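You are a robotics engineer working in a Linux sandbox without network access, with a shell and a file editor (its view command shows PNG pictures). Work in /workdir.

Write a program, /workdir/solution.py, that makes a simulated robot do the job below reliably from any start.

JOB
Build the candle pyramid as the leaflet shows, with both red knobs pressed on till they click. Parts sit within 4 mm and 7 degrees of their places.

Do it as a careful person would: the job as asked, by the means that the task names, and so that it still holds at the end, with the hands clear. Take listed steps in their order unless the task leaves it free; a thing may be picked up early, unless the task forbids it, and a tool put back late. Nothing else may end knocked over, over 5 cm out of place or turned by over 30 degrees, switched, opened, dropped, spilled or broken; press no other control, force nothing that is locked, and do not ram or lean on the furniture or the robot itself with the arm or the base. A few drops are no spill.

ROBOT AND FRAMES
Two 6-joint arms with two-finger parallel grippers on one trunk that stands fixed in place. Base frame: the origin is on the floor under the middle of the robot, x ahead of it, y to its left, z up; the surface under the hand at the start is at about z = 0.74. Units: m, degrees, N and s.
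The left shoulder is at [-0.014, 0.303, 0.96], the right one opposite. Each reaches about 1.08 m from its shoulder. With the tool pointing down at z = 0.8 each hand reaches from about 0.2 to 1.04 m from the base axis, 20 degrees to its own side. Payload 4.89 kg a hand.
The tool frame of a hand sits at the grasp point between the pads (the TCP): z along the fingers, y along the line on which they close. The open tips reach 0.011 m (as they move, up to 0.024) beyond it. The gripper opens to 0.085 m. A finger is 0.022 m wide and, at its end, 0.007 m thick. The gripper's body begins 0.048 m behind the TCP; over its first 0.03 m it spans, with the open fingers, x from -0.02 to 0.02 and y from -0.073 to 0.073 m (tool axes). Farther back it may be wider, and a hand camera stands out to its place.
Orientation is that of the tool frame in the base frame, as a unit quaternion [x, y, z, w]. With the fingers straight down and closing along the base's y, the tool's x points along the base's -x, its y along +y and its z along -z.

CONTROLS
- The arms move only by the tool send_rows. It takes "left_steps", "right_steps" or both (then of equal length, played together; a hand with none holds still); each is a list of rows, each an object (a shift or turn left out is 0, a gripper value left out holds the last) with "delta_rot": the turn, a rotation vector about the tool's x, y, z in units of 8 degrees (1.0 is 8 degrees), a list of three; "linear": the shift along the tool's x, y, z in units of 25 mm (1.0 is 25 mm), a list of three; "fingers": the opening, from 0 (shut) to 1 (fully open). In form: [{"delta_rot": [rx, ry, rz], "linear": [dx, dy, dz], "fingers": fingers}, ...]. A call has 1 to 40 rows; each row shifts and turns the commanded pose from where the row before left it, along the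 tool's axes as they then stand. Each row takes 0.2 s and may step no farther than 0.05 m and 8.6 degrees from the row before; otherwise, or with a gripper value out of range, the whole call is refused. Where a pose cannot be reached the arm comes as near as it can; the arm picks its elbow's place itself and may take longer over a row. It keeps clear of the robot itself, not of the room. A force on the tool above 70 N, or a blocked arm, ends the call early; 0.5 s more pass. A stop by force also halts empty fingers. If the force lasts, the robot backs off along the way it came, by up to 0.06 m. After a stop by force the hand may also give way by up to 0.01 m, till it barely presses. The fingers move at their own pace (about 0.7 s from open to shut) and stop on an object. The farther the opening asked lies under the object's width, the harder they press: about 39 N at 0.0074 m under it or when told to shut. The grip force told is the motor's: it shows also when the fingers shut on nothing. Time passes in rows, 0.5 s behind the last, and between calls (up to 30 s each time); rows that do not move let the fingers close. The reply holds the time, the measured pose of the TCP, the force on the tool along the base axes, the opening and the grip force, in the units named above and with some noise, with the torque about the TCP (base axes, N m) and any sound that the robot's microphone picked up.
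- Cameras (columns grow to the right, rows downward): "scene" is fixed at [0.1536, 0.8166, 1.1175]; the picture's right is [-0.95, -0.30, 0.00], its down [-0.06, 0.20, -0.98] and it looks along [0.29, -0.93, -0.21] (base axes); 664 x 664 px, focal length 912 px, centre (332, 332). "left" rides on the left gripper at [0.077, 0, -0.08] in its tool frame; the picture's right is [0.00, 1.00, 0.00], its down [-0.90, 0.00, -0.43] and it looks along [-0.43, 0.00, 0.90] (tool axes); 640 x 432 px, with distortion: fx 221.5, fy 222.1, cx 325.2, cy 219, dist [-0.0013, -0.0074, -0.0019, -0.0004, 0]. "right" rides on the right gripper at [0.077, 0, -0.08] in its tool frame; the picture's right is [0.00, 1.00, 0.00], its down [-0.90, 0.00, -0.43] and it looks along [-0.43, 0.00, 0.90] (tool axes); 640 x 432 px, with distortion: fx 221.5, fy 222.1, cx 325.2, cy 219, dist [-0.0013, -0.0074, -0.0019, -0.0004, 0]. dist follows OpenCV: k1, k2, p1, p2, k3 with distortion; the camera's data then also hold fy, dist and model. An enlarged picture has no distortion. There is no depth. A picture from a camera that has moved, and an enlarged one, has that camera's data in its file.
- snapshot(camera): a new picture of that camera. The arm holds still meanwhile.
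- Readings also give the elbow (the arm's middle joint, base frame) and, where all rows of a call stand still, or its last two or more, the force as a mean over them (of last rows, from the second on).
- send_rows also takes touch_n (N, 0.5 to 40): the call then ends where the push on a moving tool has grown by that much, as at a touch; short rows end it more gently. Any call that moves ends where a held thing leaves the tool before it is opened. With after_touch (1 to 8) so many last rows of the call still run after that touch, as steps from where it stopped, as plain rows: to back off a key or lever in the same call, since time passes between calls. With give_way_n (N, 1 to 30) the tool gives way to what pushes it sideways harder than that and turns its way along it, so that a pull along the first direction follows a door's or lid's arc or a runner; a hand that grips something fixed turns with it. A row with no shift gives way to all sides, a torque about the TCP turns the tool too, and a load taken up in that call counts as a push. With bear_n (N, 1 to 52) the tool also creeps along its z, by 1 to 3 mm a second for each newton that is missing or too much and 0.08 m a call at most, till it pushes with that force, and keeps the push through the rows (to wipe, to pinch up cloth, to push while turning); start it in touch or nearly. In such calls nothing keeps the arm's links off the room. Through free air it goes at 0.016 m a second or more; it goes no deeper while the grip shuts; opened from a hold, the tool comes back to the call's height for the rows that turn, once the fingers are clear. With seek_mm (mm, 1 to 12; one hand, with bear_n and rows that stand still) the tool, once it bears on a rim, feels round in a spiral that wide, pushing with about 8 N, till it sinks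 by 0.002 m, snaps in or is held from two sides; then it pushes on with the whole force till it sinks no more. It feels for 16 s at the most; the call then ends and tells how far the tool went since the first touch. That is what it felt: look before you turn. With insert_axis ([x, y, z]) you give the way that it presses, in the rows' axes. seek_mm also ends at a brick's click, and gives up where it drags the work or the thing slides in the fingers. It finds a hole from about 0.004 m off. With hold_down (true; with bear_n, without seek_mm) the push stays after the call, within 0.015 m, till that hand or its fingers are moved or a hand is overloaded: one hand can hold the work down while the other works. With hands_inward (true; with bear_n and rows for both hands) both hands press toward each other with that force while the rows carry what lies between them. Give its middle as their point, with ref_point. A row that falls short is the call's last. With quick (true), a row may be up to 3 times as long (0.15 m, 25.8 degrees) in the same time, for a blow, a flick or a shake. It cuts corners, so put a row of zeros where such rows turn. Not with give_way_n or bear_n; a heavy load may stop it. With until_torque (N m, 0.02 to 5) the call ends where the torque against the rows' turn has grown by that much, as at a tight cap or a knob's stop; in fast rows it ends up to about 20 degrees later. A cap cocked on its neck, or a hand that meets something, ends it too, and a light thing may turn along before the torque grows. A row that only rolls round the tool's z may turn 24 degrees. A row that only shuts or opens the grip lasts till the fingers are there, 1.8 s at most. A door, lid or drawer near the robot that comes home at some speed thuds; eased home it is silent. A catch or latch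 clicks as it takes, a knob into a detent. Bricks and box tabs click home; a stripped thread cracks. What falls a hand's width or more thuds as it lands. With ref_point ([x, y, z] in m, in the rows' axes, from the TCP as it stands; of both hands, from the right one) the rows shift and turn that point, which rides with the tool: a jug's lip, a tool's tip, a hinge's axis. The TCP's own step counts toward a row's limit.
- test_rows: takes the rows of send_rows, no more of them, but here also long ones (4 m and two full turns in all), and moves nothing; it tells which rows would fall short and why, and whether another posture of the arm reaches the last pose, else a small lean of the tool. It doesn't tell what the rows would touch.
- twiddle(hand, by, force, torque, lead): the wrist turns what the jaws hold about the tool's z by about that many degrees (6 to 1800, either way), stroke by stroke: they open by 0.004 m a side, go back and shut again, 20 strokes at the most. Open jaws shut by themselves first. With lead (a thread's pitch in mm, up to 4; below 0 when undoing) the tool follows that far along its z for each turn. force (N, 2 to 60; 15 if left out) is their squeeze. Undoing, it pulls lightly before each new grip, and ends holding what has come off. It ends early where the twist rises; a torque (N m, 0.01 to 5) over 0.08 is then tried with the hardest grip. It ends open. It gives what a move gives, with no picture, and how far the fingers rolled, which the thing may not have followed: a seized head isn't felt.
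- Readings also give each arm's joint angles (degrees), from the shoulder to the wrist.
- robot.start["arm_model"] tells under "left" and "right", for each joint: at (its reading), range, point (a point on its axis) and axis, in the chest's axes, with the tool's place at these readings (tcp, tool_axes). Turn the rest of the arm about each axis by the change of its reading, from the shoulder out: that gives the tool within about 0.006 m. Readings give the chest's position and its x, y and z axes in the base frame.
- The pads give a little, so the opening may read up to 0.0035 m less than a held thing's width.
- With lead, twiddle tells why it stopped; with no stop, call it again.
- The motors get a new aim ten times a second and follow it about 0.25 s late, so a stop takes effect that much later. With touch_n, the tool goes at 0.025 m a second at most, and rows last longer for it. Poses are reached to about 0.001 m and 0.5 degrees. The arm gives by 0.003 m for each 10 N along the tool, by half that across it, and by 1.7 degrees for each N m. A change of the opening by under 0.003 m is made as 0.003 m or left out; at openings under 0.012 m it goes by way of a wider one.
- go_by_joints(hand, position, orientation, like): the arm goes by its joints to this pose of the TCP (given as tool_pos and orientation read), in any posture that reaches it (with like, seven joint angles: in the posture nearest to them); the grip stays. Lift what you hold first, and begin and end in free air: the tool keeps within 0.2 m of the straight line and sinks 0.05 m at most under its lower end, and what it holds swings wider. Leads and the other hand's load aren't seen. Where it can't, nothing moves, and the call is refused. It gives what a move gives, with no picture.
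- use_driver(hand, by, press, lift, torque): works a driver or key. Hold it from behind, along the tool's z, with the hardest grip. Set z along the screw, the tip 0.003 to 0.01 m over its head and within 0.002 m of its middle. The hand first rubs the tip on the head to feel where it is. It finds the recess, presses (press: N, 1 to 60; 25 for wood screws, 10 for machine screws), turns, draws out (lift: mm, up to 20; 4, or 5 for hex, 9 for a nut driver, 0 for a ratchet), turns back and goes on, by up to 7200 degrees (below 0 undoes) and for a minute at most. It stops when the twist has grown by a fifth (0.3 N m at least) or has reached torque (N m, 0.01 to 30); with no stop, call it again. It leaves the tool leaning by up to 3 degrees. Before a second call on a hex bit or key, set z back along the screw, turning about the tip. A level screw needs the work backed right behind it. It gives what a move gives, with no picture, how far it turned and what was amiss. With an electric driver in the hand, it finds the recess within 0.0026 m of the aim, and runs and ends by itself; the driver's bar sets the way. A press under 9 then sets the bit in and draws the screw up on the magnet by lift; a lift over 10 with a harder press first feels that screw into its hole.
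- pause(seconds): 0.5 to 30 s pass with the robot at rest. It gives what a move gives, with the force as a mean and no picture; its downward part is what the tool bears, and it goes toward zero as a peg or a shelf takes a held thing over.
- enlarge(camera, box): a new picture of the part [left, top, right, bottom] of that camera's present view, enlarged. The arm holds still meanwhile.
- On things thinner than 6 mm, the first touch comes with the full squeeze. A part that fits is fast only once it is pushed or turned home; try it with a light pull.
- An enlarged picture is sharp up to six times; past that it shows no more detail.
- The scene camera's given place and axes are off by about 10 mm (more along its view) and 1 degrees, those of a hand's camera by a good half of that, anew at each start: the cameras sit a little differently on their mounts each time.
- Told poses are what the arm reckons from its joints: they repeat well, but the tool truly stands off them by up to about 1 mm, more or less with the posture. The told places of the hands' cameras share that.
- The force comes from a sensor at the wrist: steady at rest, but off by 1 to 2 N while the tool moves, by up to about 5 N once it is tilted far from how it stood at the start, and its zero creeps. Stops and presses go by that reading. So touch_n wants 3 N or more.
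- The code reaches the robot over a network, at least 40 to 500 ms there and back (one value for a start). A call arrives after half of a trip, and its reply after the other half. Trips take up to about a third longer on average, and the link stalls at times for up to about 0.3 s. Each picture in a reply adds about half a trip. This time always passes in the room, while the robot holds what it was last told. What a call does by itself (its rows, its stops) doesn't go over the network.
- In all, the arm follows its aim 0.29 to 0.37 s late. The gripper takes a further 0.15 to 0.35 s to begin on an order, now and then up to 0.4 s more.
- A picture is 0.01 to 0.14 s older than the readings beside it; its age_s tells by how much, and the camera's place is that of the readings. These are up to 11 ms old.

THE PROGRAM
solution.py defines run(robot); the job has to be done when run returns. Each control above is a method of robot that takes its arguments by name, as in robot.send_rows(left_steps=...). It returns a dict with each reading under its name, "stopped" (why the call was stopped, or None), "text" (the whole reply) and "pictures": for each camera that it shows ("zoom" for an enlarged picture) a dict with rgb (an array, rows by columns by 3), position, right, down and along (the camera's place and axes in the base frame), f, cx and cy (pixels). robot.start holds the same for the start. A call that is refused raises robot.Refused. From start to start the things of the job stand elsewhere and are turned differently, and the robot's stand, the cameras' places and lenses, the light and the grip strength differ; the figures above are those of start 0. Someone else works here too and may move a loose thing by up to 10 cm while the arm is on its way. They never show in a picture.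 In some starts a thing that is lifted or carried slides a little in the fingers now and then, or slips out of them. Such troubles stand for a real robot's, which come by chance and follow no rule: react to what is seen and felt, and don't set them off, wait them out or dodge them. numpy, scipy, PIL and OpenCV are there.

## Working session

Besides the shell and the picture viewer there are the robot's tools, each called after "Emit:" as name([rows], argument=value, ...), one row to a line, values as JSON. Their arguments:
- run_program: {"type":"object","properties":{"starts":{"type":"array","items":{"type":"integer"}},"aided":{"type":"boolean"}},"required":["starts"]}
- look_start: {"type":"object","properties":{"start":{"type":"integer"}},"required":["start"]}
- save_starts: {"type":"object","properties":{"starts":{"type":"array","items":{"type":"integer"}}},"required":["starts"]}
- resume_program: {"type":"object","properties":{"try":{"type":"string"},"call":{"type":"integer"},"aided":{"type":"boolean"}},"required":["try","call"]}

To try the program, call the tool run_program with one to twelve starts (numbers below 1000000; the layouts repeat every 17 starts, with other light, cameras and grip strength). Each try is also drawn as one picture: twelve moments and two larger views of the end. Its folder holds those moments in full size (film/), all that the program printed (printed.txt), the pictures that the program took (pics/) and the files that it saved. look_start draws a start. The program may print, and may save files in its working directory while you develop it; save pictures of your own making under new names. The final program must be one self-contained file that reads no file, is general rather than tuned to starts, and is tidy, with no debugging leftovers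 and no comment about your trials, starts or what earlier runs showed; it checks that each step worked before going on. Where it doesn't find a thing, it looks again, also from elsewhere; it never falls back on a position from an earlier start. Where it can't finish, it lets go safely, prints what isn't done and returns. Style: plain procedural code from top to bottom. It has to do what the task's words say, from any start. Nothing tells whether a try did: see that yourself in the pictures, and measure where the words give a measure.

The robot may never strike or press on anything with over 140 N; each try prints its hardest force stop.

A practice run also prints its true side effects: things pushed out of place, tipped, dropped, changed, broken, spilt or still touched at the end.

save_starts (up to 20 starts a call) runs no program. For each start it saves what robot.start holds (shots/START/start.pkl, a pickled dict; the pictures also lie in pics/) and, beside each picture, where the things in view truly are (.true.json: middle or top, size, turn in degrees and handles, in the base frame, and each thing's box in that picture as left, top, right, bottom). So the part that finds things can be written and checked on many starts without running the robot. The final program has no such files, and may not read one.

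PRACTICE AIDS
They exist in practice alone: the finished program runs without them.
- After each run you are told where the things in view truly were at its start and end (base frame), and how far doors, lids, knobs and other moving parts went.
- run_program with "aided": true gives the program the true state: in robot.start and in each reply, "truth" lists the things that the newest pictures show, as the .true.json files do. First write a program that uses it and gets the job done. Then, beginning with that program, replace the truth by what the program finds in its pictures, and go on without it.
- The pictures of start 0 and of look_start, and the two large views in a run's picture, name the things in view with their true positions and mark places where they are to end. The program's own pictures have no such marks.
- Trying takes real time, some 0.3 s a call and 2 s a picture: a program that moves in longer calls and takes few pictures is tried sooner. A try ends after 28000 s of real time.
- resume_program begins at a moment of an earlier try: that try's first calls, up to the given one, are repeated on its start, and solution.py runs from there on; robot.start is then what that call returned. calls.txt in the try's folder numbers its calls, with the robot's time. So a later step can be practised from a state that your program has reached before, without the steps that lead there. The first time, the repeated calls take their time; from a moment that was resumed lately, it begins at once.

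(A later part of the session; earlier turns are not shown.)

```bash
cd /workdir/dev; wc -l [a-k]_*.py dev.py; cat a_head.py b_shapes.py c_arm.py
```

```text
  103 a_head.py
  173 b_shapes.py
  157 c_arm.py
  159 d_see.py
  301 e_find.py
  225 f_plan.py
  103 g_start.py
   96 h_work.py
  136 i_hands.py
  254 j_build.py
   42 dev.py
 1749 total
"""Build the candle pyramid: turntable, figures, candles, pillars, spindle, beam, knobs, vane wheel.

Poses are 4 x 4 matrices in the base frame, in metres; shapes are given in millimetres. A part's
frame lies in the middle of its lower end, with z along its axis.
"""
import functools
import itertools

import cv2
import numpy as np
from scipy import ndimage
from scipy.optimize import least_squares
from scipy.spatial import cKDTree
from scipy.spatial.distance import cdist
from scipy.spatial.transform import Rotation

MM = 0.001
X, Y, Z = np.eye(3)
HANDS = ('left', 'right')
SIDE = {'left': -1, 'right': 1}
TABLE, BOARD, BASE = 0.740, 0.758, 0.760
RED, GREEN, ORANGE, WHITE, BLACK, PALE, BRASS, BARE = range(8)

command, reading, shoulder, lens, mount, table_colour, world = {}, {}, {}, {}, {}, {}, {}
parts, failed, mistaken, sounds = [], [], [], []


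class Trouble(Exception):
    """A step did not work out."""


# ---------------------------------------------------------------- geometry

def unit(v):
    v = np.asarray(v, float)
    return v / np.maximum(np.linalg.norm(v, axis=-1, keepdims=True), 1e-12)


def turn(axis, degrees):
    x, y, z = unit(axis)
    cross, a = np.array([[0, -z, y], [z, 0, -x], [-y, x, 0]]), np.radians(degrees)
    return np.eye(3) + np.sin(a) * cross + (1 - np.cos(a)) * cross @ cross


def frame(position=(0, 0, 0), axes=np.eye(3)):
    pose = np.eye(4)
    pose[:3, :3], pose[:3, 3] = axes, position
    return pose


def shifted(pose, shift):
    return frame(pose[:3, 3] + shift, pose[:3, :3])


def nudged(pose, step):
    return pose @ frame(step[:3], Rotation.from_rotvec(step[3:]).as_matrix())


def inv(pose):
    return frame(-pose[:3, :3].T @ pose[:3, 3], pose[:3, :3].T)


def carry(pose, points):
    return np.asarray(points, float) @ pose[:3, :3].T + pose[:3, 3]


def heading(v):
    return np.degrees(np.arctan2(v[1], v[0]))


def toward(degrees):
    return np.array([np.cos(np.radians(degrees)), np.sin(np.radians(degrees)), 0])


def wrap(angle, period=360):
    return (angle + period / 2) % period - period / 2


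def angle_between(a, b):
    return np.degrees(np.arccos(np.clip(unit(a) @ unit(b), -1, 1)))


def raised(pose, height):
    return shifted(pose, height * Z)


def spun(pose, degrees):
    return pose @ frame(axes=turn(Z, degrees))


def tilt(pose):
    return angle_between(pose[:3, 2], Z)


def apart(a, b):
    """Distance between two poses, seen from above."""
    return np.linalg.norm((a - b)[:2, 3])


def pointing(yaw, lean=0.0, roll=0.0):
    """Tool axes with the fingers down, leaning toward the heading yaw; the camera is behind them at roll 0."""
    return turn(Z, yaw) @ np.diag([-1.0, 1, -1]) @ turn(Y, -lean) @ turn(Z, roll)


# ---------------------------------------------------------------- shapes

def circle(x, y, z, radius, n=32):
    """Points and tangents of a level circle."""
    a = np.arange(n) * 2 * np.pi / n
    ring = np.column_stack([np.cos(a), np.sin(a), 0 * a])
    return np.hstack([[x, y, z] + radius * ring, ring[:, [1, 0, 2]] * [-1, 1, 0]])


def lines(corners, n=10, closed=True):
    """Points and tangents along the lines from corner to corner."""
    corners, t = np.asarray(corners, float), (np.arange(n)[:, None] + 0.5) / n
    ends = zip(corners if closed else corners[:-1], np.roll(corners, -1, 0))
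    return np.vstack([np.hstack([a + (b - a) * t, np.tile(unit(b - a), (n, 1))]) for a, b in ends])


def rectangle(half_x, half_y, z):
    return [(half_x, half_y, z), (-half_x, half_y, z), (-half_x, -half_y, z), (half_x, -half_y, z)]


def regular(n, radius, z, first=0.0):
    return [radius * toward(first + 360 * k / n) + z * Z for k in range(n)]


def grid(*ranges, step=2.0):
    axes = [np.linspace(a, b, int(np.ceil((b - a) / step)) + 1) for a, b in ranges]
    return np.stack(np.meshgrid(*axes), -1).reshape(-1, len(axes))


def box_skin(half_x, half_y, low, high, step=2.0):
    points = grid((-half_x, half_x), (-half_y, half_y), (low, high), step=step)
    return points[(abs(points[:, 0]) == half_x) | (abs(points[:, 1]) == half_y) | np.isin(points[:, 2], (low, high))]


def turned_skin(profile, step=2.0):
    corners = np.array([(0, profile[0][1]), *profile, (0, profile[-1][1])], float)
    rings = [np.linspace(a, b, int(np.linalg.norm(b - a) / step) + 2)[1:] for a, b in zip(corners, corners[1:])]
    return np.vstack([circle(0, 0, z, r, int(2 * np.pi * r / step) + 1)[:, :3] for r, z in np.vstack(rings)])


def turned_outline(profile, eye, creases=()):
    """Points and tangents of the outline that a turned shape shows to the eye, and of the creases at these heights."""
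    profile = np.array([(0, profile[0][1]), *profile, (0, profile[-1][1])], float)
    along = unit(np.diff(profile, axis=0))
    normals, bearing, far = along[:, ::-1] * [1, -1], np.arctan2(eye[1], eye[0]), np.hypot(eye[0], eye[1])
    spacing = max(1.0, (profile[-1, 1] - profile[0, 1]) / 70)
    curves = []
    for i, (nr, nz) in enumerate(normals):
        (r, z), end = profile[i], profile[i + 1]
        grazing = (nr * r - nz * (eye[2] - z)) / max(nr * far, 1e-9)
        n = int(np.linalg.norm(end - profile[i]) / spacing)
        if abs(grazing) < 1 and n:
            line = profile[i] + (end - profile[i]) * (np.arange(n)[:, None] + 0.5) / n
            for a in bearing + np.arccos(grazing) * np.array([1, -1]):
                plane = np.array([[np.cos(a), np.sin(a), 0], Z])
                curves.append(np.hstack([line @ plane, np.tile(along[i] @ plane, (n, 1))]))
        if i:
            ring = circle(0, 0, z, r, int(np.clip(6 * r / spacing, 32, 64)))
            below, above = ((ring[:, :2] @ eye[:2] / r - r) * m[0] + (eye[2] - z) * m[1] > 0 for m in normals[i - 1:i + 1])
            bulges = normals[i - 1] @ along[i] < 0
            curves.append(ring[(below != above) & bulges | (below | above) & (z in creases)])
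    return unhidden(np.vstack(curves), profile, eye)


def unhidden(curves, profile, eye):
    """Those points of the curves that the turned shape does not hide from the eye."""
    profile = np.array(profile, float)
    ray = curves[:, None, :3] + unit(eye - curves[:, :3])[:, None] * np.geomspace(0.7, 120, 40)[:, None]
    radius = np.interp(ray[..., 2], profile[:, 1] + 1e-4 * np.arange(len(profile)), profile[:, 0], left=0, right=0)
    return curves[~(np.hypot(ray[..., 0], ray[..., 1]) < radius - 0.1).any(1)]


def facing(curves, eye):
    """Tells where the outer side of an anticlockwise level curve faces the eye."""
    return (np.cross(curves[:, 3:], Z) * (eye - curves[:, :3])).sum(1) > 0


CUPS = [(51, 51), (-51, 51), (-51, -51), (51, -51)]
POSTS = [(70, 0), (-70, 0)]
NICHES = [(0, 33), (0, -33)]
PEG = [(3, 0), (4, 1.3), (4, 7)]
PROFILE = {
    'tree': PEG + [(9, 7), (9, 12), (13, 12), (13, 21), (8, 28), (11, 28), (11, 33), (5, 41), (7.5, 41), (1, 55)],
    'snowman': PEG + [(9, 7), (10, 10), (12.5, 14), (12.5, 22), (10.5, 26.3), (7.5, 29), (8.5, 30.5), (7.3, 32),
                      (8.5, 34.5), (9, 37.7), (8.1, 40.8), (6.2, 43.6), (9, 43.6), (9, 45.5), (6, 45.5), (6, 53)],
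    'candle': [(5.8, 0), (7, 2.2), (7, 57), (2, 63), (0.65, 63), (0.65, 69)],
    'pillar': [(3.7, 0), (4.85, 1.8), (4.85, 10), (9, 10), (9, 21), (7.5, 25.6), (9, 31.5), (7.5, 37.5), (9, 43), (9, 75),
               (7.5, 80), (9, 85), (9, 110), (4, 110), (4, 130), (2.7, 132)],
    'spindle': [(3, 0), (4, 1.5), (4, 138.5), (3, 140)],
    'turntable': [(8.6, 0), (10, 2), (10, 11), (50.5, 11), (50.5, 19), (11, 19), (11, 38), (10, 39)],
    'knob': [(8, 0), (11.3, 4.6), (12, 12.6), (9, 18.8), (3, 21)],
    'wheel': [(14, 0), (14, 20), (9, 22), (9, 38.7), (7.7, 40)]}
CREASES = {'tree': (12,), 'snowman': (29, 32), 'knob': (18.8,)}
VANE = [(15, -3.4, 11.1), (78.2, -13.2, 4.9), (82.1, -0.3, 13.1), (78.3, 13.2, 19.9), (15, 3.4, 13.1)]
PLATE = {'small board': (85, 115), 'large board': (135, 140)}
LEAFLET = np.array([(0, 210, 2), (0, -210, 2), (155, -210, 282), (155, 210, 282)])


def outline(kind, eye):
    """Points (mm) and tangents of the edges that a thing shows to an eye at this place in its frame."""
    if kind == 'base':
        rings = [(x, y, 1.4, 14.9, 7.6) for x, y in CUPS] + [(0, 0, 2.2, 21.9, 10.7)]
        outer, inner = (np.vstack([circle(*ring[:3], ring[k]) for ring in rings]) for k in (3, 4))
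        return np.vstack([outer[~facing(outer, eye)], inner[facing(inner, eye)], lines(regular(8, 99.55, 0, 22.5), 14),
                          *[circle(x, y, 0, 5.15) for x, y in POSTS]])
    if kind in PLATE:
        return lines(rectangle(*PLATE[kind], 0), 40)
    if kind == 'leaflet':
        return lines(LEAFLET, 40)
    if kind == 'beam':
        top, low = lines(rectangle(85, 12, 12), 24), lines(rectangle(85, 12, 0), 24)
        return np.vstack([top[~facing(top, eye)], low[facing(low, eye)], *[circle(x, 0, 12, 4.8) for x in (-70, 0, 70)]])
    if kind == 'turntable':
        hub = PROFILE[kind][5:]
        top, low = (lines(regular(16, 51, z, 11.25), 5) for z in (19, 11))
        disc = np.vstack([top[~facing(top, eye)], low[facing(low, eye)], *[circle(x, y, 19, 4.4) for x, y in NICHES]])
        return np.vstack([turned_outline(hub, eye, (19,)), circle(0, 0, 39, 4.5), unhidden(disc, hub, eye)])
    curves = turned_outline(PROFILE[kind], eye, CREASES.get(kind, ()))
    if kind == 'wheel':
        vanes = np.vstack([lines(np.array(VANE) @ turn(Z, 36 * k).T, 4, closed=False) for k in range(10)])
        return np.vstack([curves[curves[:, 2] > 15], unhidden(vanes, PROFILE[kind], eye)])
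    return curves


def make_skin(kind):
    """Points (m) all over a thing's surface."""
    if kind == 'base':
        points = grid((-92, 92), (-92, 92), (1, 1), step=2.5)
        rim = [lines(regular(8, 99.55, z, 22.5), 32)[:, :3] for z in (0, -4, -8, -12, -16)]
        return np.vstack([points[abs(points[:, :2]).sum(1) < 130], *rim]) * MM
    if kind in PLATE:
        points = box_skin(*PLATE[kind], -18, 0, 2.5)
        return points[points[:, 2] > -18] * MM
    if kind == 'leaflet':
        return (LEAFLET[1] + grid((0, 1), (0, 1), step=0.015) @ (LEAFLET[[0, 2]] - LEAFLET[1])) * MM
    if kind == 'beam':
        return box_skin(85, 12, 0, 12) * MM
    points = turned_skin(PROFILE[kind])
    if kind == 'wheel':
        vane = np.vstack([np.linspace(VANE[0], VANE[1], 20) * (1 - t) + np.linspace(VANE[4], VANE[3], 20) * t
                          for t in np.linspace(0, 1, 7)] + [VANE])
        points = np.vstack([points] + [vane @ turn(Z, 36 * k).T for k in range(10)])
    return points * MM


SKIN = {kind: make_skin(kind) for kind in [*PROFILE, *PLATE, 'beam', 'base', 'leaflet']}
CAMERA = frame([0.077, 0, -0.0796], np.column_stack([Y, unit([-0.9028, 0, -0.43]), unit([-0.43, 0, 0.9028])]))
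BULK = MM * np.array([(0, 0, 0, 30), (0, 45, -50, 20), (0, -45, -50, 20), (0, 0, -100, 45), (0, 0, -170, 42),
                      (82, 0, -102, 25), (-44, 0, -105, 25)])


def finger_reach(width):
    """How far the finger tips stand beyond the TCP at this opening."""
    return np.interp(width, [0.008, 0.026, 0.038, 0.060, 0.085], [0.024, 0.0232, 0.022, 0.018, 0.011])


@functools.lru_cache(maxsize=64)
def hand_balls(width):
    """The gripper as balls (x, y, z, radius) in the tool frame."""
    half, tip = width / 2 / MM, finger_reach(width) / MM
    finger = [(x, half + y, tip - 0.5, 0.5) for x in (-10.5, 0, 10.5) for y in (0.5, 6.5)]
    finger += [(x, half + 3.5, tip - z, 3.5) for x in (-7.5, -2.5, 2.5, 7.5) for z in (3.5, 8, 13, 20, 27, 34)]
    finger += [(x, half + 9.5, tip - z, 4) for x in (-4, 4) for z in (10.5, 17, 24, 31, 38)]
    for x, t in itertools.product((-10, 10), np.linspace(0, 1, 5)):
        finger += [(x, half + 8 + t * (6 - half), tip - 45 - t * (tip + 36), 8),
                   (x, half + 23 + t * (37 - 0.8 * half), tip - 53 - t * (35 + 0.3 * half), 9)]
    finger += [(x, y, -z, 15) for x in (-4, 4) for y, z in ((9, 63), (28, 82), (12, 88))]
    finger += [(x, y, -53.5, 6) for x in (-15, 15) for y in (0, 8, 16)]
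    body = [(0, 0, -z, 40) for z in (128, 150, 175, 200)] + [(*(24 * toward(a))[:2], -116, 15) for a in range(0, 360, 45)]
    body += [(82, 0, -102, 21), (52, 0, -116, 12), (-44, 0, -96, 21), (-44, 0, -114, 21)]
    return np.vstack([finger, np.multiply(finger, [1, -1, 1, 1]), body]) * MM


# ---------------------------------------------------------------- the arms

def other(hand):
    return HANDS[hand == 'left']


def posture(hand, pose):
    """The arm's swing and its wrist's pitch, bend and roll at a tool pose, its stretch, and the lower links as balls."""
    side, (x, _, z, tcp) = SIDE[hand], pose[:3].T
    wrist = tcp - 0.242 * z
    out = wrist - shoulder[hand]
    swing = heading(out) - side * np.degrees(np.arcsin(min(1, 0.134 / np.hypot(out[0], out[1]))))
    ahead, across = toward(swing), toward(swing + 90)
    link = unit([z[1] * across[2] - z[2] * across[1], z[2] * across[0], z[0] * across[1] - z[1] * across[0]])
    far, high = (out - 0.1 * link) @ ahead, (out - 0.1 * link)[2]
    stretch = np.hypot(far, high)
    pitch = np.degrees(np.arctan2(-link[2], link @ ahead))
    roll = side * np.degrees(np.arctan2(pose[:3, 1] @ link, -x @ link))
    angles = np.array([swing, pitch, angle_between(side * z, across), roll])
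    slope = np.arctan2(high, far) - np.arccos(np.clip((stretch ** 2 + 0.392 ** 2 - 0.425 ** 2) / (0.784 * stretch), -1, 1))
    joint, forearm = wrist - 0.1 * link, np.cos(slope) * ahead + np.sin(slope) * Z
    centres = [wrist, wrist + 0.03 * link, joint, joint - side * 0.06 * across]
    centres += [joint - side * 0.127 * across - t * forearm for t in (0, 0.08, 0.16, 0.24)]
    return angles, stretch, np.column_stack([centres, np.full(len(centres), 0.058)])


def posture_axes(hand, angles):
    swing, pitch, bend, roll = angles
    return turn(Z, swing) @ turn(Y, pitch) @ turn(X, SIDE[hand] * (90 - bend)) @ pointing(0, 0, SIDE[hand] * roll)


def reachable(hand, pose, spare=0.0):
    """Tells whether a tool pose is within the joints' ranges, and clear of the upper arm, the stand and the other shoulder."""
    (swing, pitch, bend, roll), stretch, links = posture(hand, pose)
    if not (0.16 + spare < stretch < 0.810 - spare and abs(swing) < 80 and abs(pitch) < 80 and 25 < bend < 141 - 300 * spare
            and abs(roll) < 173 - 500 * spare):
        return False
    centres, radii = np.vstack([carry(pose, BULK[:, :3]), links[:4, :3]]), np.r_[BULK[:, 3], links[:4, 3]] + spare
    elbow = links[4, :3] + 0.392 * unit(links[5, :3] - links[4, :3])
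    upper = np.linspace(shoulder[hand], elbow, 12) + SIDE[hand] * 0.135 * toward(swing + 90)
    return ((cdist(centres, upper).min(1) > radii + 0.09).all() and np.hypot(upper[:, 0] + 0.15, upper[:, 1]).min() > 0.18
            and (np.hypot(*np.maximum(centres[:, ::2] - [0.15, 0.76], 0).T) > radii + 0.055).all()
            and np.linalg.norm(centres - shoulder[other(hand)], axis=1).min() > 0.3 and (links[2, :3] - shoulder[hand]) @ toward(swing) > 0.02)


def held(hand):
    return next((part for part in parts if part.get('hand') == hand), None)


def in_hand():
    return held('left') or held('right')


def built(*kinds):
    return [part for part in parts if 'seat' in part and part['kind'] in (kinds or [part['kind']])]


def move_base(pose):
    for part in built():
        part['pose'] = pose @ inv(world['base']) @ part['pose']
    world['base'] = pose


def forget(part):
    parts[:] = [kept for kept in parts if kept is not part]


def note(reply):
    sounds.extend(line for line in reply['text'].splitlines() if line.startswith('heard'))
    for hand in HANDS:
        axes = Rotation.from_quat(reply[hand + '_orientation']).as_matrix()
        reading[hand] = dict(pose=frame(reply[hand + '_tool_pos'], axes), width=reply[hand + '_gripper_width'],
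                             squeeze=reply[hand + '_gripper_force'], force=np.array(reply[hand + '_contact_force']))
        if held(hand):
            held(hand)['pose'] = reading[hand]['pose'] @ held(hand)['grip']
    return reply


def within_reach(hand, pose):
    """The pose, drawn toward the shoulder as far as the arm needs."""
    excess = posture(hand, pose)[1] - 0.811
    return shifted(pose, 1.2 * excess * unit((shoulder[hand] - pose[:3, 3]) * [1, 1, 0])) if excess > 0 else pose


def route(hand, start, goal, step=0.04):
    """Poses from start to goal, on an arc round the shoulder and with the wrist's joints turning evenly."""
    def coordinates(pose):
        out = pose[:3, 3] - shoulder[hand]
        return np.r_[np.hypot(out[0], out[1]), heading(out), out[2], posture(hand, pose)[0]]
    a, b = coordinates(start), coordinates(goal)
    n = int(np.linalg.norm((goal - start)[:3, 3]) / step) + 1
    while True:
        poses = [frame(shoulder[hand] + c[0] * toward(c[1]) + c[2] * Z, posture_axes(hand, c[3:])) for c in np.linspace(a, b, n + 1)[1:]]
        poses = [within_reach(hand, pose) for pose in poses]
        excess = max(max(np.arccos(min(1, ((p * q)[:3, :3].sum() - 1) / 2)) / np.radians(8.4), np.linalg.norm((p - q)[:3, 3]) / 0.048)
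                     for p, q in zip([within_reach(hand, start)] + poses, poses))
        if excess < 1:
            return poses
        n = max(n + 1, int(n * excess))


def rows_for(hand, poses):
    steps = [inv(last) @ pose for last, pose in zip([command[hand], *poses], poses)]
    return [{'linear': (step[:3, 3] / 0.025).tolist(),
             'delta_rot': (Rotation.from_matrix(step[:3, :3]).as_rotvec(degrees=True) / 8).tolist()} for step in steps]


def passable(robot, hand, poses):
    """Asks the robot whether the arm can go through these poses."""
    stride = len(poses) // 40 + 1
    reply = robot.test_rows(**{hand + '_steps': rows_for(hand, poses[::-stride][::-1])})
    if 'fall short' in reply['text']: log('   test', reply['text'])
    return 'fall short' not in reply['text']


def send(robot, hand, poses, width=None, rest=0, **options):
    """Runs the tool through the poses, then through so many rows of rest; tells whether a touch ended it."""
    poses = (poses or [command[hand]]) + (poses or [command[hand]])[-1:] * rest
    for first in range(0, len(poses), 40):
        rows = rows_for(hand, poses[first:first + 40])
        if width is not None and not first:
            rows[0]['fingers'] = min(1.0, width / 0.085)
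        reply = note(robot.send_rows(**{hand + '_steps': rows}, **options))
        goal, part = poses[first + len(rows) - 1], held(hand)
        astray = 'short' in reply['text'] or not options and np.linalg.norm((goal - reading[hand]['pose'])[:3, 3]) > 0.01
        command[hand] = reading[hand]['pose'] if reply['stopped'] or astray else goal
        if astray: log('   astray', (goal - reading[hand]['pose'])[:3, 3] / MM, reply['stopped'])
        if part and (reading[hand]['width'] < 0.003 or 'left the tool' in reply['text']):
            log('   lost', reply['stopped'], reading[hand]['width'], part['pose'][:3, 3], sounds)
            forget(part)
            raise Trouble(f"the {part['kind']} slipped out of the fingers")
        if reply['stopped'] and options:
            return True
        if reply['stopped'] or astray:
            raise Trouble(f"the {hand} arm did not get there: {reply['stopped']}")
    return False


def go(robot, hand, goal, step=0.04, **options):
    return send(robot, hand, route(hand, command[hand], goal, step), **options)


def settle(robot, hand, goal):
    """Brings the tool to a pose near by, till the readings agree with it."""
    go(robot, hand, goal, step=0.02, rest=2)
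    for _ in range(3):
        miss = (goal - reading[hand]['pose'])[:3, 3]
        if np.hypot(miss[0], miss[1]) < 0.2 * MM:
            break
        command[hand] = reading[hand]['pose']
        go(robot, hand, goal, rest=2)


def set_fingers(robot, hand, width):
    send(robot, hand, [], width=width, rest=1)
    return reading[hand]['width']
```

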